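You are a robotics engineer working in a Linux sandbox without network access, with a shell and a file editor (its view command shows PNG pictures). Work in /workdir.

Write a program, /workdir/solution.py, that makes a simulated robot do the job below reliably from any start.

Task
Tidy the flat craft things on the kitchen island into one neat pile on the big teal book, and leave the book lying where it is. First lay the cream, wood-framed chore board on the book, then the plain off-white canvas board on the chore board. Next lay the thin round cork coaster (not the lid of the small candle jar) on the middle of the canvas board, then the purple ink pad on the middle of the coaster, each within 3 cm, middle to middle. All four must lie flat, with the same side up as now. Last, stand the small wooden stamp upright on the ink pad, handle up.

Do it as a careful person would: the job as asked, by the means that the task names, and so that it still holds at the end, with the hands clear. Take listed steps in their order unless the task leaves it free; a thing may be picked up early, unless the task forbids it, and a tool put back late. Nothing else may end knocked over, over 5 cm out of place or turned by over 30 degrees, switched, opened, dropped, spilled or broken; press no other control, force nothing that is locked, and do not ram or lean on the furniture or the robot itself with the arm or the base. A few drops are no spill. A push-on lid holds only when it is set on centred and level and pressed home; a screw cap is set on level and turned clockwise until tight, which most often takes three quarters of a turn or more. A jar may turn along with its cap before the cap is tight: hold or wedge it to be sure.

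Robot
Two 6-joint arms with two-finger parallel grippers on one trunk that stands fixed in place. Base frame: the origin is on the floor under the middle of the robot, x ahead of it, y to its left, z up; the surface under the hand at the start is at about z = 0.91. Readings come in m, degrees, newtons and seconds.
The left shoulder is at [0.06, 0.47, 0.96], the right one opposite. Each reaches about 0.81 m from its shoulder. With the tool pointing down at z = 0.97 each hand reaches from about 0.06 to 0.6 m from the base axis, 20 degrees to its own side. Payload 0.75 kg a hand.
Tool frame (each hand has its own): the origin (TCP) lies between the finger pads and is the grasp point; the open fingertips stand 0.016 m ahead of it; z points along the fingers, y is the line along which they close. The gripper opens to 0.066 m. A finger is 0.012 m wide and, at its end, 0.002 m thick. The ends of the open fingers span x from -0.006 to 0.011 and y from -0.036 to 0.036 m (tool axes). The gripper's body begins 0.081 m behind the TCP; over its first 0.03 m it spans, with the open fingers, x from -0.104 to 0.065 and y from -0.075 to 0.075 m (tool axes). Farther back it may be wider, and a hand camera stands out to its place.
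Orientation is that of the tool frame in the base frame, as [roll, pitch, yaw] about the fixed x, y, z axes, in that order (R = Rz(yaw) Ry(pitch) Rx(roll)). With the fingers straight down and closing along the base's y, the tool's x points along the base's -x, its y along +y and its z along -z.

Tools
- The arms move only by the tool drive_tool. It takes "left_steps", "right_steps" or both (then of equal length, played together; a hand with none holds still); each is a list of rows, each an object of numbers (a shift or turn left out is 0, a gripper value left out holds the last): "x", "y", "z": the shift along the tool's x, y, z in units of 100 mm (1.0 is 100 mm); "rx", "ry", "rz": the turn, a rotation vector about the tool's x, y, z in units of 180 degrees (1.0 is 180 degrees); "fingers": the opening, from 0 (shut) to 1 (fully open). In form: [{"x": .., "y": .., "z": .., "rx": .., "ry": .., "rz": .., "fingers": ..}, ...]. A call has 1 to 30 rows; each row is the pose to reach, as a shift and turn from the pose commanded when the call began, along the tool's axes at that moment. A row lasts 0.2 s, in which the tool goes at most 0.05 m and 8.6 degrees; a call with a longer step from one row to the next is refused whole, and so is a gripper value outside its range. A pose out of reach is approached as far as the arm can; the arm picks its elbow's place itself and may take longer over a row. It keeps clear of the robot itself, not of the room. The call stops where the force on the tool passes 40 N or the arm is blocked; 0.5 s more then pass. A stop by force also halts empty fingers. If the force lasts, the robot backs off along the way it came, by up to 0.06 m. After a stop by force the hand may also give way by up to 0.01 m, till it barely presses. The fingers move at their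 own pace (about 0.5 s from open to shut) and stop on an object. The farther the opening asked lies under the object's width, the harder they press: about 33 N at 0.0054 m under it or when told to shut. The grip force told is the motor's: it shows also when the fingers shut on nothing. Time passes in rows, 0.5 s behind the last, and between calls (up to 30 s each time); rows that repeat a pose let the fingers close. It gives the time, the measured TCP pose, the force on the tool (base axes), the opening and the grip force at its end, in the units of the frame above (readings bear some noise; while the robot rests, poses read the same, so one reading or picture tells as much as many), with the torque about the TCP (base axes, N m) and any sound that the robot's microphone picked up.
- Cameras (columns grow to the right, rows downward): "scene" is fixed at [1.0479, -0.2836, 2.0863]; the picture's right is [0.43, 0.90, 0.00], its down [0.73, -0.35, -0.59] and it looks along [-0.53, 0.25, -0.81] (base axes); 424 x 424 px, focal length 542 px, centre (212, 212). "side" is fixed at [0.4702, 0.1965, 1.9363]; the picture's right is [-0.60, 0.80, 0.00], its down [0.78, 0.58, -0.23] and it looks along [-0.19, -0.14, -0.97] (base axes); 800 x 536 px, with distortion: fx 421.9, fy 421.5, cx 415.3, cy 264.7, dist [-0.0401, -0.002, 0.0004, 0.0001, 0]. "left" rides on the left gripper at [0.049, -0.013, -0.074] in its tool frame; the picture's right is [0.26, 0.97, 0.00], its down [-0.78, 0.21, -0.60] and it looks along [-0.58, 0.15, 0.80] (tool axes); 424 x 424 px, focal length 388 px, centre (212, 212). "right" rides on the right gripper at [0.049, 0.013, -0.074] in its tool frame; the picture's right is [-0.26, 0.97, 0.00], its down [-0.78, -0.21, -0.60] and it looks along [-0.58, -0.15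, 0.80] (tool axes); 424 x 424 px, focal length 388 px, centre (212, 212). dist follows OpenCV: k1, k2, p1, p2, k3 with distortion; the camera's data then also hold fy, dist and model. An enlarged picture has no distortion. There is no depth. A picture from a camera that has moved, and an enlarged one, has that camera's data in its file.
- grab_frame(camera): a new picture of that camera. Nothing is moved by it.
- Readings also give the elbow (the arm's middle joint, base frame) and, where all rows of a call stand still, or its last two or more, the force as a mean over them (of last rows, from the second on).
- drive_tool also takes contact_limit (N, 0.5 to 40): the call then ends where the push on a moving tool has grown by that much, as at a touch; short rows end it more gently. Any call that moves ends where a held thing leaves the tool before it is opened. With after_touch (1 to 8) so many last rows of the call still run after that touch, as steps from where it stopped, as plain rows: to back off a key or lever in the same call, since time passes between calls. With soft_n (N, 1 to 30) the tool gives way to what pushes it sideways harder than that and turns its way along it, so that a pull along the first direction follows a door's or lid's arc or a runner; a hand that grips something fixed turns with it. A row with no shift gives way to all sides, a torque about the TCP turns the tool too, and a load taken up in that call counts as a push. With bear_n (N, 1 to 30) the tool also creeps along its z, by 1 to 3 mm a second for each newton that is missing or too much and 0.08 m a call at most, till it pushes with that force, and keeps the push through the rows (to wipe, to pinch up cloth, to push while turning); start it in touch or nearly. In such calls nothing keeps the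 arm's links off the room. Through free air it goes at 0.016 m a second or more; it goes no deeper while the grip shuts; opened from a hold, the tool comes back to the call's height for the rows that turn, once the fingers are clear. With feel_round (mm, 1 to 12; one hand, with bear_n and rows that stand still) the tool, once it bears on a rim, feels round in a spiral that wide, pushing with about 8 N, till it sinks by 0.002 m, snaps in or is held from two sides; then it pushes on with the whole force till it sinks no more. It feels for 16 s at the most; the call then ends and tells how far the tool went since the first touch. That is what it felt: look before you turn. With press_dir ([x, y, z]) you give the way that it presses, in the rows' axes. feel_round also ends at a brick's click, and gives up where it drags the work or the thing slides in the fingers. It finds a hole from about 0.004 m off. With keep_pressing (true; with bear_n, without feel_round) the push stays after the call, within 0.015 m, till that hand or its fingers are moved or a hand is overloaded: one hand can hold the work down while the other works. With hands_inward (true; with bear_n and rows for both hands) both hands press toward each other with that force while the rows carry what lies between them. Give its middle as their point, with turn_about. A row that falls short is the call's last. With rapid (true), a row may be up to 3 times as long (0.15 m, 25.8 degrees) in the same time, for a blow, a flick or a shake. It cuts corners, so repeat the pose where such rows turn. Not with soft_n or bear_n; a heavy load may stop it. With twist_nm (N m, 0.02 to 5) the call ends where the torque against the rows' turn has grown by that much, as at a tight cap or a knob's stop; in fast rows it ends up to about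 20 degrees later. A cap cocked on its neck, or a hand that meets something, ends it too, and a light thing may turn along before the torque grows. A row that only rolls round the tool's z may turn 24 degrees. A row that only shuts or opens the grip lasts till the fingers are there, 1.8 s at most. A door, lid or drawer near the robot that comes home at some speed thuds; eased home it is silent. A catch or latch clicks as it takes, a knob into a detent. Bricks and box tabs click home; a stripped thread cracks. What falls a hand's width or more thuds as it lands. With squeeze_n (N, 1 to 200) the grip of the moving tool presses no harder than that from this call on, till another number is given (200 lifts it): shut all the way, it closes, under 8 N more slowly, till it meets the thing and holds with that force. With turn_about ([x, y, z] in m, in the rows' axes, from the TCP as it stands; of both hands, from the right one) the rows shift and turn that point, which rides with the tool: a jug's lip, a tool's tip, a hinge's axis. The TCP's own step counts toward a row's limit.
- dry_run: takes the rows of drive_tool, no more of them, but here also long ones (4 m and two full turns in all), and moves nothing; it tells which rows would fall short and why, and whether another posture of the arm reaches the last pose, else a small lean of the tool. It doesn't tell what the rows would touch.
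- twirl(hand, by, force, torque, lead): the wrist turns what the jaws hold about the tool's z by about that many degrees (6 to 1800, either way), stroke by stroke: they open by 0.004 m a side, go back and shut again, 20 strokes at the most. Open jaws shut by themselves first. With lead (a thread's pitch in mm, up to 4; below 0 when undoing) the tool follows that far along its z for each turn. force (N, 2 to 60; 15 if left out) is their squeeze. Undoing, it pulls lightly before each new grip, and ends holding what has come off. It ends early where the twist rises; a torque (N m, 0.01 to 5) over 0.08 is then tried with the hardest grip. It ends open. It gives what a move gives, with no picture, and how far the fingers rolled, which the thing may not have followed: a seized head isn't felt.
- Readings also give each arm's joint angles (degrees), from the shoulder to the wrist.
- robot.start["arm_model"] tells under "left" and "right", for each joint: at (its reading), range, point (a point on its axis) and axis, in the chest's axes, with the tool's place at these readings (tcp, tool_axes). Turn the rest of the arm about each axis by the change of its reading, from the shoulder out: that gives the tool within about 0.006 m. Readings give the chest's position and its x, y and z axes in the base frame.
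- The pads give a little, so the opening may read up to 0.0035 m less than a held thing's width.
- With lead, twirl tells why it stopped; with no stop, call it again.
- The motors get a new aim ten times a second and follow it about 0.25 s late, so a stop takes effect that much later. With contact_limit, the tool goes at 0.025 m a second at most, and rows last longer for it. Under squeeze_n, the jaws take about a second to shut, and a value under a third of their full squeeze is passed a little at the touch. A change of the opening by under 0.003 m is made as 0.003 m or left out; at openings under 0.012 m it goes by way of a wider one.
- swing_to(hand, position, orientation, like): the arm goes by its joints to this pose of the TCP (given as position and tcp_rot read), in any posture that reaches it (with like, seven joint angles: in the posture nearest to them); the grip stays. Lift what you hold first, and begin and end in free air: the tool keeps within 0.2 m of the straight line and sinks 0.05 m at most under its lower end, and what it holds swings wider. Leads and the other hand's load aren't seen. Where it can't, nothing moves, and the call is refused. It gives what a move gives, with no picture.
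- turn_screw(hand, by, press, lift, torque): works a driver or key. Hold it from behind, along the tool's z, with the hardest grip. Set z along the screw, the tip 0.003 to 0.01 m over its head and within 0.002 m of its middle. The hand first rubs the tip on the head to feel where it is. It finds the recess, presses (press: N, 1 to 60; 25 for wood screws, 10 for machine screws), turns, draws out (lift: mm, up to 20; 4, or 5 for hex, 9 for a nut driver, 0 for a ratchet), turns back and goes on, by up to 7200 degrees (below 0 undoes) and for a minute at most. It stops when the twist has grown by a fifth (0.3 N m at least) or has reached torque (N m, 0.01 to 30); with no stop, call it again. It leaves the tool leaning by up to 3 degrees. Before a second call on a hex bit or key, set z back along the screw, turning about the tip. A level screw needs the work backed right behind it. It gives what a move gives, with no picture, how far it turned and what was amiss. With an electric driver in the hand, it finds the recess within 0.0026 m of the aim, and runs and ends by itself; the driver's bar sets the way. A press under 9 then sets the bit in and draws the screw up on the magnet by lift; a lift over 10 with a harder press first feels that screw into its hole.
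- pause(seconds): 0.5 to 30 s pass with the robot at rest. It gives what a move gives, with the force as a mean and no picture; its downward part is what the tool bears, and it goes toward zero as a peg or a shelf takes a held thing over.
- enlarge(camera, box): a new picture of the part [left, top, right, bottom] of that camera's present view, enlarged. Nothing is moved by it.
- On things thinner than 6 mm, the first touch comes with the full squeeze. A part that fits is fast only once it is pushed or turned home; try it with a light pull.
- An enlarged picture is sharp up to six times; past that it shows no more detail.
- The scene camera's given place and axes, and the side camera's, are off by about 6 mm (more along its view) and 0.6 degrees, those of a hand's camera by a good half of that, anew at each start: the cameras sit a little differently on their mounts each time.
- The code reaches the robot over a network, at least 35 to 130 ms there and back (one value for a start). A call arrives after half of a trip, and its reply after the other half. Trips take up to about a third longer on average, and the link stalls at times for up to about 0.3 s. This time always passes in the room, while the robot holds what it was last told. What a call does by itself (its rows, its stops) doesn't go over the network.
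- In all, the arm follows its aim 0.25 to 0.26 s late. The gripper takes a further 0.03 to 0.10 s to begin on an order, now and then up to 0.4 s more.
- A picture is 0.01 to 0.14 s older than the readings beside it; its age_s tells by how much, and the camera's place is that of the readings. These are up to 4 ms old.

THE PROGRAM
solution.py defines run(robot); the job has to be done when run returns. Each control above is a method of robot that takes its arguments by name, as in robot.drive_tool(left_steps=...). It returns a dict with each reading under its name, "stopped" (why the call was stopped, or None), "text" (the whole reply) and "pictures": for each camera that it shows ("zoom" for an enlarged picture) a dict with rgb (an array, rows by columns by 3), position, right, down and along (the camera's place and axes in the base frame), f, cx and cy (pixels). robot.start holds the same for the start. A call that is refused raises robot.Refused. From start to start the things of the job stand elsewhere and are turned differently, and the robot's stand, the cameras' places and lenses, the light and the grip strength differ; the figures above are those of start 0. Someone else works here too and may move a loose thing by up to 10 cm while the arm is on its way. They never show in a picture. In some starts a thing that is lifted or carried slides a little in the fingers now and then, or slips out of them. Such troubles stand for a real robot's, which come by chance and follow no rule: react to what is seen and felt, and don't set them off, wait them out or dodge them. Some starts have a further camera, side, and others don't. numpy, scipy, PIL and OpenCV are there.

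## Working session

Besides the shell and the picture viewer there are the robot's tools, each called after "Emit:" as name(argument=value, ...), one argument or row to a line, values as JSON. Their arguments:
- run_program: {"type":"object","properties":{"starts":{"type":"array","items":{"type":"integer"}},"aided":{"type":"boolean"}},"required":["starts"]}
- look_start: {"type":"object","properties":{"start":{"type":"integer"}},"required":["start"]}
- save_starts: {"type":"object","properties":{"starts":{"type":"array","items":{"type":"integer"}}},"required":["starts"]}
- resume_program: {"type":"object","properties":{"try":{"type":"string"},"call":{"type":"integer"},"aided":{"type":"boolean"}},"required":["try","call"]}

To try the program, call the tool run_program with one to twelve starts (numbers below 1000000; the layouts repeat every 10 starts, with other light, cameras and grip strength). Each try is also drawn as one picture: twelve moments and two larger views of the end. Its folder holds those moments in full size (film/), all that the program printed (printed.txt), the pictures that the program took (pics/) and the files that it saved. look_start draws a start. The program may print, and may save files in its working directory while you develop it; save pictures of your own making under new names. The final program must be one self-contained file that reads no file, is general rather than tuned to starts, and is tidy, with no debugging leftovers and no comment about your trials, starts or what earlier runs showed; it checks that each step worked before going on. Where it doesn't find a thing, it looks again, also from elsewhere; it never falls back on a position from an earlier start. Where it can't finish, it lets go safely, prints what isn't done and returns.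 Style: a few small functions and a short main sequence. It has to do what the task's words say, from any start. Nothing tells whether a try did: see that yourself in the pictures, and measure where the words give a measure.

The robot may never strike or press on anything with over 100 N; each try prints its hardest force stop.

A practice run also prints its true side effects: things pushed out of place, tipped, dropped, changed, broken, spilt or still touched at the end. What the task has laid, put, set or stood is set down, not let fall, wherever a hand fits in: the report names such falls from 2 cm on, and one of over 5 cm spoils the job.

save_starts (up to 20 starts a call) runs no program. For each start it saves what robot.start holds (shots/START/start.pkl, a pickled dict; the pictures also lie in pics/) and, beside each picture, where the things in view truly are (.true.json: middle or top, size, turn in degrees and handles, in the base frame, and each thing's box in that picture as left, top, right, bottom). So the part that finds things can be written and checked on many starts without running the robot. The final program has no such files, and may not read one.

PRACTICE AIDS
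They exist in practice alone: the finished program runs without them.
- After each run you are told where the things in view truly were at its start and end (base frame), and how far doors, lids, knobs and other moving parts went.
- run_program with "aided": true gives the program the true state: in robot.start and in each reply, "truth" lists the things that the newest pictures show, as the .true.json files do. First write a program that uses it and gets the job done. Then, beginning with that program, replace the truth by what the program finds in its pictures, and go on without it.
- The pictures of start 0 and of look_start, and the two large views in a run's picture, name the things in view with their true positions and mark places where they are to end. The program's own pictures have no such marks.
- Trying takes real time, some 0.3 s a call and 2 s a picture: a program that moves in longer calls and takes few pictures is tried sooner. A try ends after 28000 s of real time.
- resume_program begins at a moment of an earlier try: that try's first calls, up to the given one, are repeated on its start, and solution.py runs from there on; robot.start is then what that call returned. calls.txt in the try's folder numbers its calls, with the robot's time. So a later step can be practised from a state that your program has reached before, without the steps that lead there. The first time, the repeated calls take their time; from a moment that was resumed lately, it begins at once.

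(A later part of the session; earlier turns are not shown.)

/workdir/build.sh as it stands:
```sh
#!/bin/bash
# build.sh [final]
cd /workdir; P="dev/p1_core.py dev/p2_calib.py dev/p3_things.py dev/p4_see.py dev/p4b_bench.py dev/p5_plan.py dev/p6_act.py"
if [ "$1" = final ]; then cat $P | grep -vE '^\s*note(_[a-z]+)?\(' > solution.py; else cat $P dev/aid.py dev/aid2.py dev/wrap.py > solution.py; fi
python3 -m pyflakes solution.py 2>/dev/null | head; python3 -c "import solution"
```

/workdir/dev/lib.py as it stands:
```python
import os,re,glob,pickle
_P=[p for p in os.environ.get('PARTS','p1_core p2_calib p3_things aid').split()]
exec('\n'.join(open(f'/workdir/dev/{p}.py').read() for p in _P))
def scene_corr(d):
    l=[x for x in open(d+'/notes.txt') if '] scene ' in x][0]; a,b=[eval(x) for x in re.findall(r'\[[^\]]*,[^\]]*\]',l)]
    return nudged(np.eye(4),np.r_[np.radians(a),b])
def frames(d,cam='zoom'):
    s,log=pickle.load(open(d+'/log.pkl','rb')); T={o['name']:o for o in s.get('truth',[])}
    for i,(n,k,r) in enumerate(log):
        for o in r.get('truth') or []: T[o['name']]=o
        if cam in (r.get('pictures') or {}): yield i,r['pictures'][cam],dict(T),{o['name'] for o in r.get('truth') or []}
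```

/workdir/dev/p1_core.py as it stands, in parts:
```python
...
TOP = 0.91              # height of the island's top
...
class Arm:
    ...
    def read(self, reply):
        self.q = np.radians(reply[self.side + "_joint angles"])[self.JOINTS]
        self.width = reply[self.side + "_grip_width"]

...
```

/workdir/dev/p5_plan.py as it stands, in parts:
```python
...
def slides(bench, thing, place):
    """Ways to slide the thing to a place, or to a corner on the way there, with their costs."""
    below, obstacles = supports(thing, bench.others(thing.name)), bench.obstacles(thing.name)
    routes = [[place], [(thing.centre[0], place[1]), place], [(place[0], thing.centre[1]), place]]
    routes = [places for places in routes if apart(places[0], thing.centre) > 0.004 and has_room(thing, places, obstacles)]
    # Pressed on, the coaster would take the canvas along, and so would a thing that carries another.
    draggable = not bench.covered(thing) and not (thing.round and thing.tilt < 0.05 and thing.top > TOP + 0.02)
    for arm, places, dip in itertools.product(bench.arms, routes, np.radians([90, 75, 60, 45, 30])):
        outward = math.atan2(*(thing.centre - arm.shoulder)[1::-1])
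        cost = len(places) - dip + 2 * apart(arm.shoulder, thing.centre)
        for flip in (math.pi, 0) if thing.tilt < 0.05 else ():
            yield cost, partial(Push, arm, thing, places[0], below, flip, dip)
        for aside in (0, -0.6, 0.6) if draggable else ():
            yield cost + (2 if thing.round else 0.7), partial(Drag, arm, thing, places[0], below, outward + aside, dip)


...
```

Emit:
run_program(
  starts=[21,23,25,26,27,29,30,32,34,38],
  aided=true,
)

```text
start 21: the program ran to its end; ended at 204 s after 222 calls; force stops 0; side effects: none; picture: runs/014_start21/film.png
truly, at the start (base frame, m): chore board middle [0.385, 0.262, 0.913], turned 135.0 degrees; first atlas book middle [0.415, 0.03, 0.924], turned -179.0 degrees; canvas board middle [0.384, -0.171, 0.912], turned -179.0 degrees; cork coaster middle [0.45, -0.356, 0.913], turned -31.0 degrees; ink pad middle [0.638, 0.266, 0.916], turned 18.0 degrees; chore stamp middle [0.578, 0.188, 0.939], turned 69.0 degrees; cork candle lid middle [0.58, -0.315, 0.968], turned 90.0 degrees; cedar candle middle [0.58, -0.315, 0.935], turned 115.0 degrees
truly, at the end (base frame, m): chore board middle [0.319, 0.031, 0.941], turned 88.0 degrees; first atlas book middle [0.415, 0.03, 0.924], turned -1.0 degrees; canvas board middle [0.384, -0.171, 0.912], turned -179.0 degrees; cork coaster middle [0.45, -0.356, 0.913], turned -31.0 degrees; ink pad middle [0.638, 0.266, 0.916], turned 18.0 degrees; chore stamp middle [0.578, 0.188, 0.939], turned 69.0 degrees; cork candle lid middle [0.58, -0.315, 0.968], turned 90.0 degrees; cedar candle middle [0.58, -0.315, 0.935], turned 115.0 degrees
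Not finished, as the chore board can't be brought to its place. Still to go on the pile: chore board, canvas board, coaster, ink pad, stamp.

start 23: the program ran to its end; ended at 337 s after 366 calls; force stops 0; side effects: none; picture: runs/014_start23/film.png
truly, at the start (base frame, m): chore board middle [0.407, 0.263, 0.913], turned 74.0 degrees; first atlas book middle [0.465, 0.03, 0.924], turned -179.0 degrees; canvas board middle [0.446, -0.152, 0.912], turned -2.0 degrees; cork coaster middle [0.382, -0.343, 0.913], turned -135.0 degrees; ink pad middle [0.579, 0.233, 0.916], turned 91.0 degrees; chore stamp middle [0.694, 0.081, 0.939], turned 142.0 degrees; gadget drawer middle [0.548, -0.029, 0.768], slid to 0.0 (shut 0.0, open 0.42)
truly, at the end (base frame, m): chore board middle [0.468, 0.028, 0.941], turned 85.0 degrees; first atlas book middle [0.465, 0.03, 0.924], turned 101.0 degrees; canvas board middle [0.469, 0.024, 0.946], turned 0.0 degrees; cork coaster middle [0.47, 0.022, 0.951], turned -122.0 degrees; ink pad middle [0.469, 0.021, 0.96], turned 90.0 degrees; chore stamp middle [0.461, 0.019, 0.995], turned 111.0 degrees
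truly, parts that move: gadget drawer slides from 0 (shut) to 420 (open) mm: 0 at the start, 0 to 0 on the way, 0 at the end
The pile stands.

start 25: the program ran to its end; ended at 361 s after 373 calls; force stops 0; side effects: none; picture: runs/014_start25/film.png
truly, at the start (base frame, m): chore board middle [0.351, 0.315, 0.913], turned 163.0 degrees; first atlas book middle [0.415, 0.08, 0.924], turned -179.0 degrees; canvas board middle [0.402, -0.129, 0.912], turned -6.0 degrees; cork coaster middle [0.313, -0.296, 0.913], turned -3.0 degrees; ink pad middle [0.537, 0.316, 0.916], turned -13.0 degrees; chore stamp middle [0.642, 0.184, 0.939], turned 97.0 degrees; cork candle lid middle [0.58, -0.265, 0.968], turned 90.0 degrees; cedar candle middle [0.58, -0.265, 0.935], turned 115.0 degrees
truly, at the end (base frame, m): chore board middle [0.421, 0.078, 0.941], turned 88.0 degrees; first atlas book middle [0.415, 0.08, 0.924], turned 121.0 degrees; canvas board middle [0.422, 0.075, 0.946], turned -1.0 degrees; cork coaster middle [0.425, 0.074, 0.951], turned 21.0 degrees; ink pad middle [0.422, 0.072, 0.96], turned -1.0 degrees; chore stamp middle [0.421, 0.075, 0.995], turned 97.0 degrees; hobnail glass middle [0.45, -0.59, 0.804], turned 90.0 degrees
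truly, parts that move: thermometer power key slides from 0 (shut) to 2 (open) mm: -0 at the start, -0 to -0 on the way, -0 at the end
The pile stands.

start 26: the program ran to its end; ended at 315 s after 332 calls; force stops 0; side effects: none; picture: runs/014_start26/film.png
truly, at the start (base frame, m): chore board middle [0.379, 0.367, 0.913], turned 71.0 degrees; first atlas book middle [0.415, 0.13, 0.924], turned -179.0 degrees; canvas board middle [0.372, -0.069, 0.912], turned -179.0 degrees; cork coaster middle [0.452, -0.271, 0.915], turned -84.0 degrees; ink pad middle [0.615, 0.365, 0.916], turned 18.0 degrees; chore stamp middle [0.598, 0.171, 0.939], turned 19.0 degrees; hobnail glass middle [0.45, -0.54, 0.804], turned 90.0 degrees; cork candle lid middle [0.58, -0.215, 0.968], turned 90.0 degrees; cedar candle middle [0.58, -0.215, 0.935], turned 115.0 degrees
truly, at the end (base frame, m): chore board middle [0.417, 0.134, 0.941], turned 92.0 degrees; first atlas book middle [0.415, 0.13, 0.924], turned -100.0 degrees; canvas board middle [0.417, 0.139, 0.946], turned -178.0 degrees; cork coaster middle [0.418, 0.137, 0.951], turned -83.0 degrees; ink pad middle [0.418, 0.136, 0.96], turned -1.0 degrees; chore stamp middle [0.423, 0.139, 0.995], turned 19.0 degrees; hobnail glass middle [0.45, -0.54, 0.804], turned 90.0 degrees
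truly, parts that move: thermometer power key slides from 0 (shut) to 2 (open) mm: -0 at the start, -0 to -0 on the way, -0 at the end
The pile stands.

start 27: the program ran to its end; ended at 350 s after 374 calls; force stops 0; side effects: none; picture: runs/014_start27/film.png
truly, at the start (base frame, m): chore board middle [0.418, 0.318, 0.913], turned 128.0 degrees; first atlas book middle [0.465, 0.08, 0.924], turned -179.0 degrees; canvas board middle [0.419, -0.124, 0.912], turned 168.0 degrees; cork coaster middle [0.423, -0.301, 0.913], turned 98.0 degrees; ink pad middle [0.611, 0.287, 0.916], turned 130.0 degrees; chore stamp middle [0.705, 0.272, 0.939], turned 140.0 degrees; cork candle lid middle [0.63, -0.265, 0.968], turned 90.0 degrees; gadget drawer middle [0.548, 0.021, 0.768], slid to 0.0 (shut 0.0, open 0.42); cedar candle middle [0.63, -0.265, 0.935], turned 115.0 degrees
truly, at the end (base frame, m): chore board middle [0.469, 0.079, 0.941], turned 89.0 degrees; first atlas book middle [0.465, 0.08, 0.924], turned 118.0 degrees; canvas board middle [0.468, 0.076, 0.946], turned 180.0 degrees; cork coaster middle [0.468, 0.075, 0.951], turned 91.0 degrees; ink pad middle [0.469, 0.074, 0.96], turned 91.0 degrees; chore stamp middle [0.47, 0.077, 0.995], turned 141.0 degrees
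truly, parts that move: gadget drawer slides from 0 (shut) to 420 (open) mm: 0 at the start, 0 to 0 on the way, 0 at the end; thermometer power key slides from 0 (shut) to 2 (open) mm: -0 at the start, -0 to -0 on the way, -0 at the end
The pile stands.

start 29: the program ran to its end; ended at 328 s after 343 calls; force stops 0; side effects: none; picture: runs/014_start29/film.png
truly, at the start (base frame, m): chore board middle [0.404, 0.263, 0.913], turned -106.0 degrees; first atlas book middle [0.415, 0.03, 0.924], turned -179.0 degrees; canvas board middle [0.39, -0.19, 0.912], turned 90.0 degrees; cork coaster middle [0.448, -0.356, 0.913], turned 84.0 degrees; ink pad middle [0.662, 0.242, 0.916], turned -154.0 degrees; chore stamp middle [0.624, 0.113, 0.939], turned 41.0 degrees; cork candle lid middle [0.58, -0.315, 0.968], turned 90.0 degrees; cedar candle middle [0.58, -0.315, 0.935], turned 115.0 degrees
truly, at the end (base frame, m): chore board middle [0.414, 0.026, 0.941], turned -97.0 degrees; first atlas book middle [0.415, 0.03, 0.924], turned 86.0 degrees; canvas board middle [0.412, 0.027, 0.946], turned -179.0 degrees; cork coaster middle [0.416, 0.027, 0.951], turned 91.0 degrees; ink pad middle [0.416, 0.027, 0.96], turned 180.0 degrees; chore stamp middle [0.418, 0.027, 0.995], turned 41.0 degrees; cork candle lid middle [0.58, -0.315, 0.968], turned 90.0 degrees; cedar candle middle [0.58, -0.315, 0.935], turned 115.0 degrees
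The pile stands.

start 30: the program ran to its end; ended at 323 s after 362 calls; force stops 0; side effects: none; picture: runs/014_start30/film.png
truly, at the start (base frame, m): chore board middle [0.344, 0.251, 0.913], turned 88.0 degrees; first atlas book middle [0.415, 0.08, 0.924], turned -179.0 degrees; canvas board middle [0.39, -0.131, 0.912], turned 162.0 degrees; cork coaster middle [0.324, -0.317, 0.913], turned -85.0 degrees; ink pad middle [0.624, 0.292, 0.916], turned 5.0 degrees; chore stamp middle [0.629, 0.12, 0.939], turned -140.0 degrees; cork candle lid middle [0.58, -0.265, 0.968], turned 90.0 degrees; cedar candle middle [0.58, -0.265, 0.935], turned 115.0 degrees
truly, at the end (base frame, m): chore board middle [0.426, 0.078, 0.941], turned 87.0 degrees; first atlas book middle [0.415, 0.08, 0.924], turned 135.0 degrees; canvas board middle [0.426, 0.073, 0.946], turned 178.0 degrees; cork coaster middle [0.432, 0.072, 0.951], turned -55.0 degrees; ink pad middle [0.435, 0.073, 0.96], turned -1.0 degrees; chore stamp middle [0.438, 0.069, 0.995], turned -141.0 degrees; hobnail glass middle [0.45, -0.59, 0.804], turned 90.0 degrees
truly, parts that move: thermometer power key slides from 0 (shut) to 2 (open) mm: -0 at the start, -0 to -0 on the way, -0 at the end
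Looking again: the ink pad has moved.
The pile stands.

start 32: the program ran to its end; ended at 262 s after 300 calls; force stops 0; side effects: none; picture: runs/014_start32/film.png
truly, at the start (base frame, m): chore board middle [0.364, 0.285, 0.913], turned 3.0 degrees; first atlas book middle [0.415, 0.08, 0.924], turned -179.0 degrees; canvas board middle [0.342, -0.104, 0.912], turned -4.0 degrees; cork coaster middle [0.384, -0.301, 0.913], turned 79.0 degrees; ink pad middle [0.613, 0.3, 0.916], turned 93.0 degrees; chore stamp middle [0.609, 0.207, 0.939], turned 14.0 degrees; cork candle lid middle [0.58, -0.265, 0.968], turned 90.0 degrees; cedar candle middle [0.58, -0.265, 0.935], turned 115.0 degrees; hobnail glass middle [0.45, -0.59, 0.804], turned 90.0 degrees
truly, at the end (base frame, m): chore board middle [0.328, 0.075, 0.941], turned -73.0 degrees; first atlas book middle [0.415, 0.08, 0.924], turned 8.0 degrees; canvas board middle [0.342, -0.104, 0.912], turned -4.0 degrees; cork coaster middle [0.384, -0.301, 0.913], turned 79.0 degrees; ink pad middle [0.613, 0.3, 0.916], turned 93.0 degrees; chore stamp middle [0.609, 0.207, 0.939], turned 14.0 degrees; hobnail glass middle [0.45, -0.59, 0.804], turned 90.0 degrees
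Not finished, as the chore board can't be brought to its place. Still to go on the pile: chore board, canvas board, coaster, ink pad, stamp.

start 34: the program ran to its end; ended at 363 s after 366 calls; force stops 0; side effects: none; picture: runs/014_start34/film.png
truly, at the start (base frame, m): chore board middle [0.338, 0.313, 0.913], turned 155.0 degrees; first atlas book middle [0.415, 0.08, 0.924], turned -179.0 degrees; canvas board middle [0.372, -0.139, 0.912], turned -158.0 degrees; cork coaster middle [0.371, -0.312, 0.913], turned -77.0 degrees; ink pad middle [0.624, 0.288, 0.916], turned 33.0 degrees; chore stamp middle [0.528, 0.281, 0.939], turned 67.0 degrees; cork candle lid middle [0.58, -0.265, 0.968], turned 90.0 degrees; cedar candle middle [0.58, -0.265, 0.935], turned 115.0 degrees
truly, at the end (base frame, m): chore board middle [0.418, 0.082, 0.941], turned 91.0 degrees; first atlas book middle [0.415, 0.08, 0.924], turned 125.0 degrees; canvas board middle [0.418, 0.074, 0.946], turned -179.0 degrees; cork coaster middle [0.421, 0.074, 0.951], turned -37.0 degrees; ink pad middle [0.421, 0.075, 0.96], turned 1.0 degrees; chore stamp middle [0.423, 0.075, 0.995], turned 68.0 degrees
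truly, parts that move: thermometer power key slides from 0 (shut) to 2 (open) mm: -0 at the start, -0 to -0 on the way, -0 at the end
Looking again: the canvas board has moved.
The pile stands.

start 38: the program ran to its end; ended at 350 s after 372 calls; force stops 0; side effects: none; picture: runs/014_start38/film.png
truly, at the start (base frame, m): chore board middle [0.418, 0.302, 0.913], turned -29.0 degrees; first atlas book middle [0.415, 0.08, 0.924], turned -179.0 degrees; canvas board middle [0.372, -0.107, 0.912], turned 180.0 degrees; cork coaster middle [0.419, -0.309, 0.913], turned 84.0 degrees; ink pad middle [0.619, 0.329, 0.916], turned -38.0 degrees; chore stamp middle [0.575, 0.242, 0.939], turned 96.0 degrees; cork candle lid middle [0.58, -0.265, 0.968], turned 90.0 degrees; cedar candle middle [0.58, -0.265, 0.935], turned 115.0 degrees; hobnail glass middle [0.45, -0.59, 0.804], turned 90.0 degrees
truly, at the end (base frame, m): chore board middle [0.419, 0.08, 0.941], turned -91.0 degrees; first atlas book middle [0.415, 0.08, 0.924], turned -178.0 degrees; canvas board middle [0.421, 0.078, 0.946], turned -179.0 degrees; cork coaster middle [0.419, 0.081, 0.951], turned 128.0 degrees; ink pad middle [0.419, 0.082, 0.96], turned 0.0 degrees; chore stamp middle [0.419, 0.082, 0.995], turned 97.0 degrees; hobnail glass middle [0.45, -0.59, 0.804], turned 90.0 degrees
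truly, parts that move: thermometer power key slides from 0 (shut) to 2 (open) mm: -0 at the start, -0 to -0 on the way, -0 at the end
The pile stands.
```

```bash
cd /workdir; for s in 21 32; do echo == $s; grep -v "check \(canvas\|coaster\|ink\|stamp\|candle\)" runs/014_start$s/notes.txt | cut -c1-200 | tail -n +10 | head -44; done
```

```text
== 21
[51] front [-0.0, 0.256] cpu 9
[51] STATE chore board [-0.032, 0.23, -0.028] 44
[51] Push chore board left [0.3198, 0.2518] 0.0452 [0.0, -0.0, -1.0] cpu 9
[54]       glance scene chore board 0.32 [0.38, 0.259, 0.913] 44  vs guess [-1, 0, 0] 0 vs truth [-5, -3, 0] -1 tilt 0
[56]       glance scene chore board 0.3 [0.38, 0.259, 0.913] 44  vs guess [0, 0, 0] 0 vs truth [-5, -3, 0] -1 tilt 0
[57]    pressed  tip [0.4875, 0.2704, 0.9096] miss [0.002, 0.0018, 0.0006] F [18.9, -8.2, 1.5] w 0.045
[58]    slid     tip [0.4273, 0.2623, 0.9099] miss [0.0019, 0.0009, 0.0009] F [16.2, -7.9, 1.9] w 0.045
[59]       glance scene chore board 0.29 [0.319, 0.254, 0.913] 44  vs guess [-1, 2, 0] 0 vs truth [-4, -3, 0] 0 tilt 0
[69]       check chore board 0.7 [0.319, 0.253, 0.913] 44  vs truth [-4, -4, 0] 0 tilt 0
[70]       check book 0.69 [0.413, 0.029, 0.924] 0  vs truth [-2, -1, 0] -1 tilt 90
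[70] STATE chore board [-0.0942, 0.2238, -0.028] 44
[70] CARRY chore board left [0.0, -44.0, 8.0] 0.016 cpu 11
[74]       glance scene chore board 0.72 [0.319, 0.253, 0.913] 44  vs guess [0, 0, 0] 0 vs truth [-4, -4, 0] 0 tilt 0
[76]       glance scene chore board 0.72 [0.319, 0.253, 0.913] 44  vs guess [0, 0, 0] 0 vs truth [-4, -4, 0] 0 tilt 0
[78]    at grasp tip [0.2502, 0.2538, 0.9121] miss [0.0002, 0.0009, -0.0009] F [-2.4, -1.6, 5.6] w 0.03
[79]    gripped  tip [0.2513, 0.2534, 0.9151] miss [0.0012, 0.0006, 0.0019] F [-2.3, 0.4, 11.9] w 0.0083
[80]    lifted   tip [0.2523, 0.2521, 0.9831] miss [0.0004, -0.0017, -0.0001] F [2.3, 2.8, -10.6] w 0.0053
[81]    hover    tip [0.2653, 0.0769, 0.9829] miss [0.001, 0.0007, -0.0004] F [-4.0, 12.0, 0.6] w 0.0053
[82]       glance scene held chore board 0.44 [0.313, 0.031, 0.973] -1 tilt 8 vs guess [-1, 1, 0] -2 vs truth [-6, -2, -2] 0 tilt 8
[83]       glance scene book 0.56 [0.41, 0.029, 0.924] 0  vs guess [-3, 0, 0] 0 vs truth [-5, -1, 0] -1 tilt 90
[88]    landed   tip [0.264, 0.0746, 0.966] miss [-0.0002, -0.0015, -0.0013] F [0.3, -11.9, -8.8] w 0.0053
[96]    away     tip [0.2226, 0.1185, 0.9915] miss [0.0006, 0.0014, -0.0006] F [1.9, -5.3, -8.5] w 0.066
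[104]       check chore board 0.49 [0.314, 0.026, 0.941] -3  vs truth [-5, -5, 0] -1 tilt 0
[105]       check book 0.49 [0.409, 0.029, 0.924] 0  vs truth [-6, -1, 0] -1 tilt 90
[105] STATE chore board [-0.0953, -0.003, 0.0] -3
[105] Push chore board left [0.409, 0.029] 0.0402 [-0.0, 0.0, -1.0] cpu 12
[108]       glance scene chore board 0.48 [0.314, 0.026, 0.941] -3  vs guess [0, 0, 0] 0 vs truth [-5, -5, 0] -1 tilt 0
[112]       glance scene chore board 0.48 [0.314, 0.026, 0.941] -3  vs guess [0, 0, 0] 0 vs truth [-5, -5, 0] -1 tilt 0
[113]    pressed  tip [0.2075, 0.0229, 0.9424] miss [0.0007, -0.0004, 0.0009] F [-7.4, 19.1, -6.0] w 0.04
[114]    slid     tip [0.3024, 0.0276, 0.943] miss [0.0002, 0.0014, 0.0015] F [-10.4, 20.9, -6.5] w 0.04
[115]       glance scene chore board 0.32 [0.314, 0.026, 0.941] -3  vs guess [-95, -3, 0] 0 vs truth [-6, -5, 0] -1 tilt 0
[125]       check chore board 0.49 [0.314, 0.026, 0.941] -3  vs truth [-6, -5, 0] -1 tilt 0
[126]       check book 0.5 [0.409, 0.029, 0.924] 0  vs truth [-6, -1, 0] -1 tilt 90
[126] STATE chore board [-0.095, -0.003, 0.0] -3
[126] Push chore board left [0.409, 0.029] 0.0402 [-0.0, 0.0, -1.0] cpu 13
[129]       glance scene chore board 0.48 [0.315, 0.03, 0.941] -2  vs guess [1, 4, 0] 1 vs truth [-5, -1, 0] 0 tilt 0
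[131]       glance scene chore board 0.47 [0.315, 0.026, 0.941] -3  vs guess [0, -4, 0] -1 vs truth [-5, -5, 0] -1 tilt 0
[132]    pressed  tip [0.2085, 0.0242, 0.9425] miss [0.0005, 0.001, 0.001] F [-7.1, 18.9, -5.3] w 0.04
[133]    slid     tip [0.3031, 0.0268, 0.9431] miss [0.0011, 0.0007, 0.0016] F [-11.7, 20.4, -5.5] w 0.04
[134]       glance scene chore board 0.33 [0.314, 0.026, 0.941] -3  vs guess [-95, -3, 0] 0 vs truth [-6, -5, 0] -1 tilt 0
[144]       check chore board 0.49 [0.314, 0.026, 0.941] -3  vs truth [-6, -5, 0] -1 tilt 0
[145]       check book 0.5 [0.409, 0.029, 0.924] 0  vs truth [-6, -1, 0] -1 tilt 90
[145] STATE chore board [-0.095, -0.003, 0.0] -3
[145] Push chore board left [0.409, 0.029] 0.0402 [-0.0, 0.0, -1.0] cpu 14
== 32
[51] front [0.003, 0.26] cpu 9
[51] STATE chore board [-0.052, 0.204, -0.028] -87
[51] Push chore board left [0.2922, 0.2875] 0.0402 [0.0, 0.0, -1.0] cpu 10
[54]       glance scene chore board 0.46 [0.365, 0.286, 0.913] -87  vs guess [0, 1, 0] 0 vs truth [1, 1, 0] 0 tilt 0
[56]       glance scene chore board 0.48 [0.365, 0.286, 0.913] -87  vs guess [0, 0, 0] 0 vs truth [1, 1, 0] 0 tilt 0
[57]    pressed  tip [0.4432, 0.2834, 0.9091] miss [0.0011, -0.0004, 0.0001] F [16.4, -5.3, 1.9] w 0.04
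[58]    slid     tip [0.3722, 0.2863, 0.9093] miss [0.003, 0.001, 0.0003] F [15.6, -5.5, 1.9] w 0.04
[59]       glance scene chore board 0.51 [0.292, 0.287, 0.913] -86  vs guess [0, -1, 0] 1 vs truth [1, 4, 0] 0 tilt 0
[69]       check chore board 0.65 [0.291, 0.285, 0.913] -86  vs truth [0, 2, 0] 0 tilt 0
[70]       check book 0.63 [0.417, 0.081, 0.924] 0  vs truth [2, 1, 0] -1 tilt 90
[70] STATE chore board [-0.1258, 0.2035, -0.028] -86
[70] CARRY chore board left [40.0, -69.0, 8.0] 0.016 cpu 13
[75]       glance scene chore board 0.68 [0.291, 0.284, 0.913] -86  vs guess [0, -1, 0] 0 vs truth [0, 1, 0] 0 tilt 0
[77]       glance scene chore board 0.68 [0.291, 0.284, 0.913] -86  vs guess [0, -1, 0] 0 vs truth [0, 1, 0] 0 tilt 0
[81]    at grasp tip [0.2504, 0.2487, 0.9127] miss [0.0009, -0.0008, -0.0004] F [0.8, 2.5, -6.9] w 0.0301
[82]    gripped  tip [0.2507, 0.2492, 0.9155] miss [0.0012, -0.0002, 0.0022] F [-0.3, 1.0, -5.1] w 0.0076
[83]    lifted   tip [0.251, 0.2479, 0.9792] miss [-0.0003, -0.0017, -0.0015] F [0.6, 0.9, -10.3] w 0.0052
[85]    hover    tip [0.2683, 0.1056, 0.9805] miss [-0.0004, 0.0, -0.0001] F [-0.9, -12.7, -10.4] w 0.0052
[86]       glance scene held chore board 0.27 [0.314, 0.08, 0.973] -155 tilt 8 vs guess [-2, 0, 0] 0 vs truth [-1, 1, -1] 0 tilt 8
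[87]       glance scene book 0.5 [0.414, 0.085, 0.924] -1  vs guess [-3, 4, 0] -1 vs truth [-1, 5, 0] -2 tilt 90
[91]    landed   tip [0.2687, 0.1053, 0.9638] miss [-0.0, -0.0003, -0.0009] F [1.9, -2.0, 5.4] w 0.0052
[99]    away     tip [0.2143, 0.1327, 0.9905] miss [-0.0014, -0.0024, -0.0013] F [2.4, -0.7, -10.8] w 0.0661
[107]       check chore board 0.6 [0.317, 0.082, 0.941] -156  vs truth [0, 1, 0] 0 tilt 0
[108]       check book 0.45 [0.415, 0.082, 0.924] 0  vs truth [0, 2, 0] -1 tilt 90
[108] STATE chore board [-0.0984, -0.0, 0.0] 24
[108] Push chore board left [0.415, 0.082] 0.0439 [-0.0, -0.0, -1.0] cpu 14
[111]       glance scene chore board 0.64 [0.317, 0.082, 0.941] -156  vs guess [0, 0, 0] 0 vs truth [0, 1, 0] 0 tilt 0
[113]       glance scene chore board 0.65 [0.317, 0.082, 0.941] -156  vs guess [0, 0, 0] 0 vs truth [0, 1, 0] 0 tilt 0
[114]    pressed  tip [0.2002, 0.0785, 0.9427] miss [-0.0009, -0.0009, 0.0012] F [-6.1, 13.2, -3.8] w 0.0439
[115]    slid     tip [0.2978, 0.0789, 0.9431] miss [-0.0017, -0.0007, 0.0016] F [-9.4, 13.9, -2.1] w 0.0439
[116]       glance scene chore board 0.56 [0.316, 0.083, 0.941] -156  vs guess [-99, 1, 0] 0 vs truth [-1, 2, 0] 0 tilt 0
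[126]       check chore board 0.61 [0.311, 0.083, 0.941] -157  vs truth [0, 1, 0] 0 tilt 0
[127]       check book 0.46 [0.415, 0.082, 0.924] 0  vs truth [0, 2, 0] -1 tilt 90
[127] STATE chore board [-0.104, 0.001, 0.0] 23
[127] Push chore board left [0.415, 0.082] 0.0435 [-0.0, -0.0, -1.0] cpu 16
[130]       glance scene chore board 0.67 [0.311, 0.083, 0.941] -157  vs guess [0, 0, 0] 0 vs truth [0, 1, 0] 0 tilt 0
[133]       glance scene chore board 0.67 [0.311, 0.083, 0.941] -157  vs guess [0, 0, 0] 0 vs truth [0, 1, 0] 0 tilt 0
[134]    pressed  tip [0.196, 0.0796, 0.943] miss [0.0001, -0.0021, 0.0015] F [-5.5, 13.4, -3.5] w 0.0439
[135]    slid     tip [0.298, 0.081, 0.9427] miss [-0.002, 0.0003, 0.0012] F [-8.7, 13.7, -2.9] w 0.0439
[136]       glance scene chore board 0.58 [0.311, 0.084, 0.941] -158  vs guess [-104, 2, 0] -1 vs truth [-1, 2, 0] -1 tilt 0
[146]       check chore board 0.64 [0.307, 0.084, 0.941] -155  vs truth [-1, 1, 0] 0 tilt 0
[147]       check book 0.46 [0.415, 0.082, 0.924] 0  vs truth [0, 2, 0] -1 tilt 90
[147] STATE chore board [-0.108, 0.002, 0.0] 25
[147] Push chore board left [0.415, 0.082] 0.0435 [-0.0, -0.0, -1.0] cpu 17
```

```bash
cd /workdir; for s in 23 25 26 27 29 30 34 38; do echo == $s; grep -A6 "Push \(chore\|canvas\) board left \[0.4" runs/014_start$s/notes.txt | grep -v "check\|STATE" | grep "Push\|pressed\|slid" | cut -c1-140; done; ls runs/014_start21/pics | sed -n 50,75p; cat dev/sheet.py
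```

```text
== 23
[127] Push chore board left [0.469, 0.032] 0.04 [-0.0, 0.0, -1.0] cpu 12
[133]    pressed  tip [0.2837, 0.0344, 0.9426] miss [-0.0007, -0.0, 0.0011] F [-10.5, 19.1, -4.5] w 0.0394
[134]    slid     tip [0.3611, 0.0336, 0.9439] miss [-0.0014, 0.0002, 0.0024] F [-16.4, 21.5, -5.4] w 0.0394
[201] Push canvas board left [0.468, 0.027] 0.04 [-0.0, -0.0, -1.0] cpu 17
[207]    pressed  tip [0.2902, 0.022, 0.9439] miss [0.0016, 0.0008, 0.0019] F [-10.5, 21.3, -6.1] w 0.0394
[208]    slid     tip [0.3579, 0.0248, 0.9445] miss [0.0012, 0.0013, 0.0025] F [-15.0, 23.5, -7.9] w 0.0394
== 25
[107] Push chore board left [0.422, 0.078] 0.04 [-0.0, -0.0, -1.0] cpu 11
[114]    pressed  tip [0.2282, 0.0811, 0.9432] miss [0.0005, 0.001, 0.0017] F [-7.3, 15.8, -4.8] w 0.04
[115]    slid     tip [0.3167, 0.0798, 0.9447] miss [0.0012, 0.0008, 0.0032] F [-9.9, 16.0, -4.8] w 0.04
[127] Push chore board left [0.422, 0.078] 0.04 [-0.0, 0.0, -1.0] cpu 12
[134]    pressed  tip [0.2675, 0.0772, 0.9421] miss [-0.0009, -0.0009, 0.0006] F [-8.6, 15.7, -4.2] w 0.04
[135]    slid     tip [0.3131, 0.0782, 0.9432] miss [-0.0024, 0.0002, 0.0017] F [-9.9, 15.5, -3.8] w 0.04
[206] Push canvas board left [0.421, 0.075] 0.04 [-0.0, 0.0, -1.0] cpu 17
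[215]    pressed  tip [0.2362, 0.0833, 0.9422] miss [0.0006, 0.001, 0.0002] F [-7.5, 14.2, -3.9] w 0.04
[216]    slid     tip [0.3127, 0.079, 0.9438] miss [0.003, -0.0003, 0.0018] F [-10.5, 15.3, -5.2] w 0.04
== 26
[112] Push chore board left [0.411, 0.133] 0.04 [-0.0, -0.0, -1.0] cpu 12
[119]    pressed  tip [0.2186, 0.135, 0.9419] miss [-0.0004, -0.0001, 0.0004] F [-7.7, 11.7, -4.5] w 0.0398
[120]    slid     tip [0.3033, 0.1334, 0.9422] miss [-0.0013, -0.0006, 0.0007] F [-10.2, 11.2, -5.0] w 0.0398
[187] Push canvas board left [0.411, 0.134] 0.04 [-0.0, -0.0, -1.0] cpu 16
[196]    pressed  tip [0.2286, 0.1386, 0.9415] miss [0.0002, -0.0002, -0.0005] F [-6.8, 11.1, -3.7] w 0.0398
[197]    slid     tip [0.2993, 0.1372, 0.9438] miss [0.0002, 0.0003, 0.0018] F [-9.6, 11.5, -3.4] w 0.0398
== 27
[114] Push chore board left [0.47, 0.08] 0.0401 [-0.0, 0.0, -1.0] cpu 11
[122]    pressed  tip [0.2742, 0.0718, 0.9432] miss [0.0008, 0.0001, 0.0017] F [-11.0, 17.7, -4.0] w 0.04
[123]    slid     tip [0.3612, 0.0756, 0.9424] miss [-0.0023, -0.0001, 0.0009] F [-15.7, 17.4, -5.9] w 0.04
[219] Push canvas board left [0.465, 0.079] 0.04 [-0.0, 0.0, -1.0] cpu 17
[225]    pressed  tip [0.2763, 0.0872, 0.9431] miss [-0.0003, 0.001, 0.0011] F [-10.9, 17.0, -4.5] w 0.04
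[226]    slid     tip [0.3544, 0.0818, 0.9426] miss [0.0009, -0.0014, 0.0006] F [-14.8, 18.2, -5.6] w 0.04
== 29
[105] Push chore board left [0.413, 0.027] 0.04 [-0.0, 0.0, -1.0] cpu 12
[113]    pressed  tip [0.2287, 0.0308, 0.943] miss [-0.0002, 0.0006, 0.0015] F [-8.8, 19.7, -6.8] w 0.0395
[114]    slid     tip [0.3048, 0.028, 0.9434] miss [-0.0017, -0.0009, 0.0019] F [-12.9, 20.7, -6.1] w 0.0395
== 30
[104] Push chore board left [0.42, 0.081] 0.04 [-0.0, 0.0, -1.0] cpu 12
[112]    pressed  tip [0.2333, 0.0801, 0.9426] miss [0.0015, 0.0001, 0.0011] F [-7.5, 14.7, -4.9] w 0.0395
[113]    slid     tip [0.3123, 0.0801, 0.9428] miss [-0.0008, 0.0002, 0.0013] F [-10.9, 15.2, -4.6] w 0.0395
[195] Push canvas board left [0.421, 0.077] 0.04 [-0.0, 0.0, -1.0] cpu 19
[201]    pressed  tip [0.2338, 0.0772, 0.9437] miss [-0.0009, 0.0002, 0.0017] F [-6.7, 14.8, -3.7] w 0.0395
[202]    slid     tip [0.3086, 0.0773, 0.9436] miss [-0.0009, 0.0003, 0.0016] F [-10.4, 14.5, -3.9] w 0.0395
== 34
[111] Push chore board left [0.417, 0.082] 0.04 [-0.0, -0.0, -1.0] cpu 12
[119]    pressed  tip [0.2363, 0.0745, 0.9432] miss [0.0008, 0.0004, 0.0017] F [-6.5, 12.1, -3.2] w 0.0398
[120]    slid     tip [0.3106, 0.0764, 0.9424] miss [-0.0001, -0.0009, 0.0009] F [-9.9, 14.1, -4.2] w 0.0398
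[211] Push canvas board left [0.42, 0.08] 0.04 [-0.0, -0.0, -1.0] cpu 18
[218]    pressed  tip [0.2364, 0.0762, 0.9432] miss [0.0002, -0.0005, 0.0012] F [-7.5, 13.2, -3.5] w 0.0398
[219]    slid     tip [0.3104, 0.0767, 0.9417] miss [0.0019, -0.0011, -0.0003] F [-8.6, 14.2, -4.3] w 0.0398
== 38
[109] Push chore board left [0.427, 0.084] 0.04 [-0.0, 0.0, -1.0] cpu 12
[117]    pressed  tip [0.2316, 0.0853, 0.9422] miss [-0.0002, -0.001, 0.0007] F [-7.6, 14.9, -5.1] w 0.0397
[118]    slid     tip [0.3182, 0.0844, 0.9419] miss [-0.0023, -0.0009, 0.0004] F [-11.9, 15.2, -5.0] w 0.0397
[208] Push canvas board left [0.426, 0.082] 0.04 [-0.0, -0.0, -1.0] cpu 18
[215]    pressed  tip [0.246, 0.0842, 0.9437] miss [0.0014, 0.0007, 0.0017] F [-9.0, 14.6, -5.1] w 0.0399
[216]    slid     tip [0.3141, 0.0842, 0.9439] miss [-0.0005, 0.0008, 0.0019] F [-11.7, 15.0, -5.1] w 0.0399
050_zoom.png
051_zoom.json
051_zoom.png
052_zoom.json
052_zoom.png
053_zoom.json
053_zoom.png
054_zoom.json
054_zoom.png
055_zoom.json
055_zoom.png
056_zoom.json
056_zoom.png
057_zoom.json
057_zoom.png
058_zoom.json
058_zoom.png
062_zoom.json
062_zoom.png
064_zoom.json
064_zoom.png
067_zoom.json
067_zoom.png
073_zoom.json
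073_zoom.png
074_zoom.json
import sys, glob
from PIL import Image, ImageDraw
out=sys.argv[1]; cols=int(sys.argv[2]); sz=int(sys.argv[3]); fs=sys.argv[4:]
W=Image.new('RGB',(sz*cols,sz*((len(fs)+cols-1)//cols)))
for i,f in enumerate(fs):
    im=Image.open(f).convert('RGB'); im.thumbnail((sz,sz)); im=im.point(lambda v:255*(v/255)**0.8)
    ImageDraw.Draw(im).text((3,3),f.split('/')[-1][:-4],fill=(255,255,0)); W.paste(im,(sz*(i%cols),sz*(i//cols)))
W.save(out)
```

```bash
cd /workdir; python3 - <<'P'
def sub(path, old, new, count=1):
    s=open(path).read()
    assert s.count(old)>=1, (path, old)
    open(path,'w').write(s.replace(old,new,count))
p='dev/p5_plan.py'
sub(p,"yield cost + (2 if thing.round else 0.7), partial(Drag","yield cost + (2 if thing.round else -0.5 if thing.rank == 1 and thing.top > TOP + 0.02 else 0.7), partial(Drag")
P
./build.sh; echo "014_start21 105 until=STATE" > dev/replay.txt; sed -n 100,108p runs/014_start21/calls.txt | cut -c1-120
```

```text
100 101.0 s enlarge
101 101.1 s enlarge
102 101.3 s enlarge
103 101.4 s enlarge
104 101.7 s enlarge
105 101.9 s enlarge
106 104.6 s swing_to
107 106.2 s drive_tool
108 106.3 s enlarge
```

Emit:
resume_program(
  try="014_start21",
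  call=105,
  aided=true,
)

```text
start 21: the program ran to its end; ended at 129 s after 23 calls; force stops 0; side effects: none; picture: runs/015_start21/film.png
truly, at the start (base frame, m): chore board middle [0.385, 0.262, 0.913], turned 135.0 degrees; first atlas book middle [0.415, 0.03, 0.924], turned -179.0 degrees; canvas board middle [0.384, -0.171, 0.912], turned -179.0 degrees; cork coaster middle [0.45, -0.356, 0.913], turned -31.0 degrees; ink pad middle [0.638, 0.266, 0.916], turned 18.0 degrees; chore stamp middle [0.578, 0.188, 0.939], turned 69.0 degrees; cork candle lid middle [0.58, -0.315, 0.968], turned 90.0 degrees; cedar candle middle [0.58, -0.315, 0.935], turned 115.0 degrees
truly, at the end (base frame, m): chore board middle [0.401, 0.034, 0.941], turned 86.0 degrees; first atlas book middle [0.415, 0.03, 0.924], turned -37.0 degrees; canvas board middle [0.384, -0.171, 0.912], turned -179.0 degrees; cork coaster middle [0.45, -0.356, 0.913], turned -31.0 degrees; ink pad middle [0.638, 0.266, 0.916], turned 18.0 degrees; chore stamp middle [0.578, 0.188, 0.939], turned 69.0 degrees; cork candle lid middle [0.58, -0.315, 0.968], turned 90.0 degrees; cedar candle middle [0.58, -0.315, 0.935], turned 115.0 degrees
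[108]       glance scene chore board 0.37 [0.314, 0.026, 0.941] -3  vs guess [0, 0, 0] 0 vs truth [-5, -5, 0] -1 tilt 0
[110]       glance scene chore board 0.36 [0.314, 0.026, 0.941] -3  vs guess [0, 0, 0] 0 vs truth [-5, -5, 0] -1 tilt 0
[111]    pressed  tip [0.3343, 0.0243, 0.9453] miss [-0.0005, -0.0015, 0.0054] F [5.3, -9.2, 13.2] w 0.0
[112]    slid     tip [0.4289, 0.0283, 0.9453] miss [-0.0011, -0.0006, 0.0054] F [-16.5, 17.4, -4.1] w 0.0
[113]       glance scene chore board 0.25 [0.395, 0.029, 0.941] -5  vs guess [-14, 0, 0] -2 vs truth [-6, -5, 0] -1 tilt 0
[118]       check candle 0.41 [0.576, -0.31, 0.944] 0  vs truth [-4, 5, 0] 0 tilt 0
[119]       check stamp 0.75 [0.574, 0.186, 0.939] 70  vs truth [-4, -2, 0] 1 tilt 0
[120]       check ink pad 0.83 [0.633, 0.263, 0.916] 18  vs truth [-5, -3, 0] 0 tilt 0
[121]       check coaster 0.55 [0.446, -0.358, 0.913] 0  vs truth [-4, -2, 0] 0 tilt 0
[122]       check canvas board 0.69 [0.38, -0.174, 0.912] 1  vs truth [-4, -3, 0] 0 tilt 0
[123]       check chore board 0.26 [0.397, 0.029, 0.941] -5  vs truth [-4, -5, 0] -1 tilt 0
[127]       check chore board 0.3 [0.397, 0.029, 0.941] -5  vs truth [-4, -5, 0] -1 tilt 0
[128]       check book 0.57 [0.413, 0.029, 0.924] 0  vs truth [-2, -1, 0] -1 tilt 90
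[128] STATE chore board [-0.0156, -0.0004, 0.0] -5
[128] real 64 cpu 13
```

```bash
cd /workdir; cat dev/seen.py; cat dev/t_re.py; python3 dev/seen.py runs/015_start21 113 123 128
```

```text
import os; os.environ['PARTS']='p1_core p2_calib p3_things p4_see aid'
exec(open('/workdir/dev/lib.py').read())
import sys
_C={}
def load_run(d):
    if d not in _C:
        s,log=pickle.load(open(d+'/log.pkl','rb')); S=pickle.load(open(d+'/seen.pkl','rb')); T={o['name']:o for o in s.get('truth',[])}; out={}
        class Rb: start=s
        arms={k:Arm(Rb,k) for k in('left','right')}
        for k,a in arms.items(): a.offset,a.mount=S['arms'][k]
        seen={x[0]:x for x in S['seen']}
        for i,(n,k,r) in enumerate(log):
            for o in r.get('truth') or []: T[o['name']]=o
            if 'left_joint angles' in r and n not in('enlarge','grab_frame'):
                for a in arms.values(): a.read(r)
            if i in seen and i>45:
                _,tag,score,name,frame,guess,things=seen[i]
                if n=='enlarge': v=View(r['pictures']['zoom'],S['mount'],S['granite']['scene'])
                else:
                    a=arms[k['camera']]; v=View(r['pictures'][a.side],a.mount,S['granite'][a.side]); v.frame=a.tool@np.linalg.inv(a.forward(a.q))@v.frame
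                out[i+1]=dict(d=d,i=i+1,view=v,tag=tag,score=score,thing=Thing(name,frame),guess=None if guess is None else Thing(name,guess),others=[Thing(k,f) for k,f in things.items() if k!=name],truth=dict(T))
        _C[d]=out
    return _C[d]
def panel(c,extra=()):
    v=c['view']; im=v.rgb.copy(); L=np.repeat(np.uint8(127+127*likeness(v,c['guess'] or c['thing'],c['others']))[...,None],3,-1)
    for t,col in((c['guess'],(0,255,0)),(c['thing'],(255,0,0)),*[(e,(0,128,255)) for e in extra]):
        for part in t.parts() if t else ():
            cv2.polylines(L,[cv2.convexHull(np.int32(v.project(part)))],True,col,1)
    cv2.putText(im,f"{c['d'][-7:]} {c['i']} {c['thing'].name} {c['score']:.2f}",(5,20),0,.6,(255,255,0)); return np.vstack([im,L])
def sheet(ps,f='/tmp/s.png'):
    im=np.hstack(ps); k=min(1,1600/im.shape[1]); cv2.imwrite(f,cv2.resize(im,None,fx=k,fy=k,interpolation=cv2.INTER_AREA)[...,::-1])
if __name__=='__main__':
    ps=[]
    for a in sys.argv[1:]:
        if '_' in a: d='/workdir/runs/'+a
        else: ps.append(panel(load_run(d)[int(a)]))
    sheet(ps)
# re-run the matcher on logged sightings: t_re.py runs...
exec(open('/workdir/dev/seen.py').read().split("if __name__")[0])
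import collections
np.set_printoptions(precision=1,suppress=True,linewidth=200)
R=collections.defaultdict(list); ALL=[]
for d in sys.argv[1:]:
    C=load_run(d); off=collections.defaultdict(list)
    for c in C.values():
        if 'hand' in c['tag']: continue
        n=c['thing'].name; T=c['truth']
        if NAMES[n] not in T: continue
        t=tthing(T,n); v=c['view']; held='held' in c['tag']
        g=c['guess'] or c['thing']
        if apart(g.centre,t.centre)>.1: continue
        oth=[o for o in c['others']]
        s,f=locate(v,g,oth,0.03 if held else 0.11,18 if c['guess'] else 90,held)
        cov=any(o.covers(g) for o in oth)
        m=np.zeros((424,424),np.uint8); cv2.fillConvexPoly(m,cv2.convexHull(np.int32(v.project(np.concatenate(f.parts())))),1); m=cv2.dilate(m,np.ones((15,15)))
        s2=0
        if c['tag']=='check' and c['i']%3==0:
            rgb=v.rgb; v.rgb=rgb*(1-m[...,None]); s2=locate(v,g,oth)[0]; v.rgb=rgb
        R[n,c['tag'],cov].append((s,s2,np.r_[(f.centre-t.centre)*1000,0 if t.round else math.degrees(wrap(f.yaw-t.yaw,math.pi))],d[-2:],c['i']))
for k in sorted(R):
    O=R[k]; E=np.array([o[2] for o in O]); S=np.array([o[0] for o in O]); bad=(np.linalg.norm(E[:,:3],axis=1)>11)&(S>.12)
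    print(str(k).ljust(48),len(O),'score',np.percentile(S*100,[0,10,50]).round(),'false',round(100*max(o[1] for o in O)),'mean',E[~bad].mean(0),'sd',E[~bad].std(0),[(o[3],o[4],round(float(o[0]),2),o[2].round().tolist()) for o,b in zip(O,bad) if b][:3])Traceback (most recent call last):
  File "/workdir/dev/seen.py", line 36, in <module>
    else: ps.append(panel(load_run(d)[int(a)]))
                          ~~~~~~~~^^^
  File "/workdir/dev/seen.py", line 7, in load_run
    s,log=pickle.load(open(d+'/log.pkl','rb')); S=pickle.load(open(d+'/seen.pkl','rb')); T={o['name']:o for o in s.get('truth',[])}; out={}
                      ~~~~^^^^^^^^^^^^^^^^^^^
FileNotFoundError: [Errno 2] No such file or directory: '/workdir/runs/runs/015_start21/log.pkl'
```

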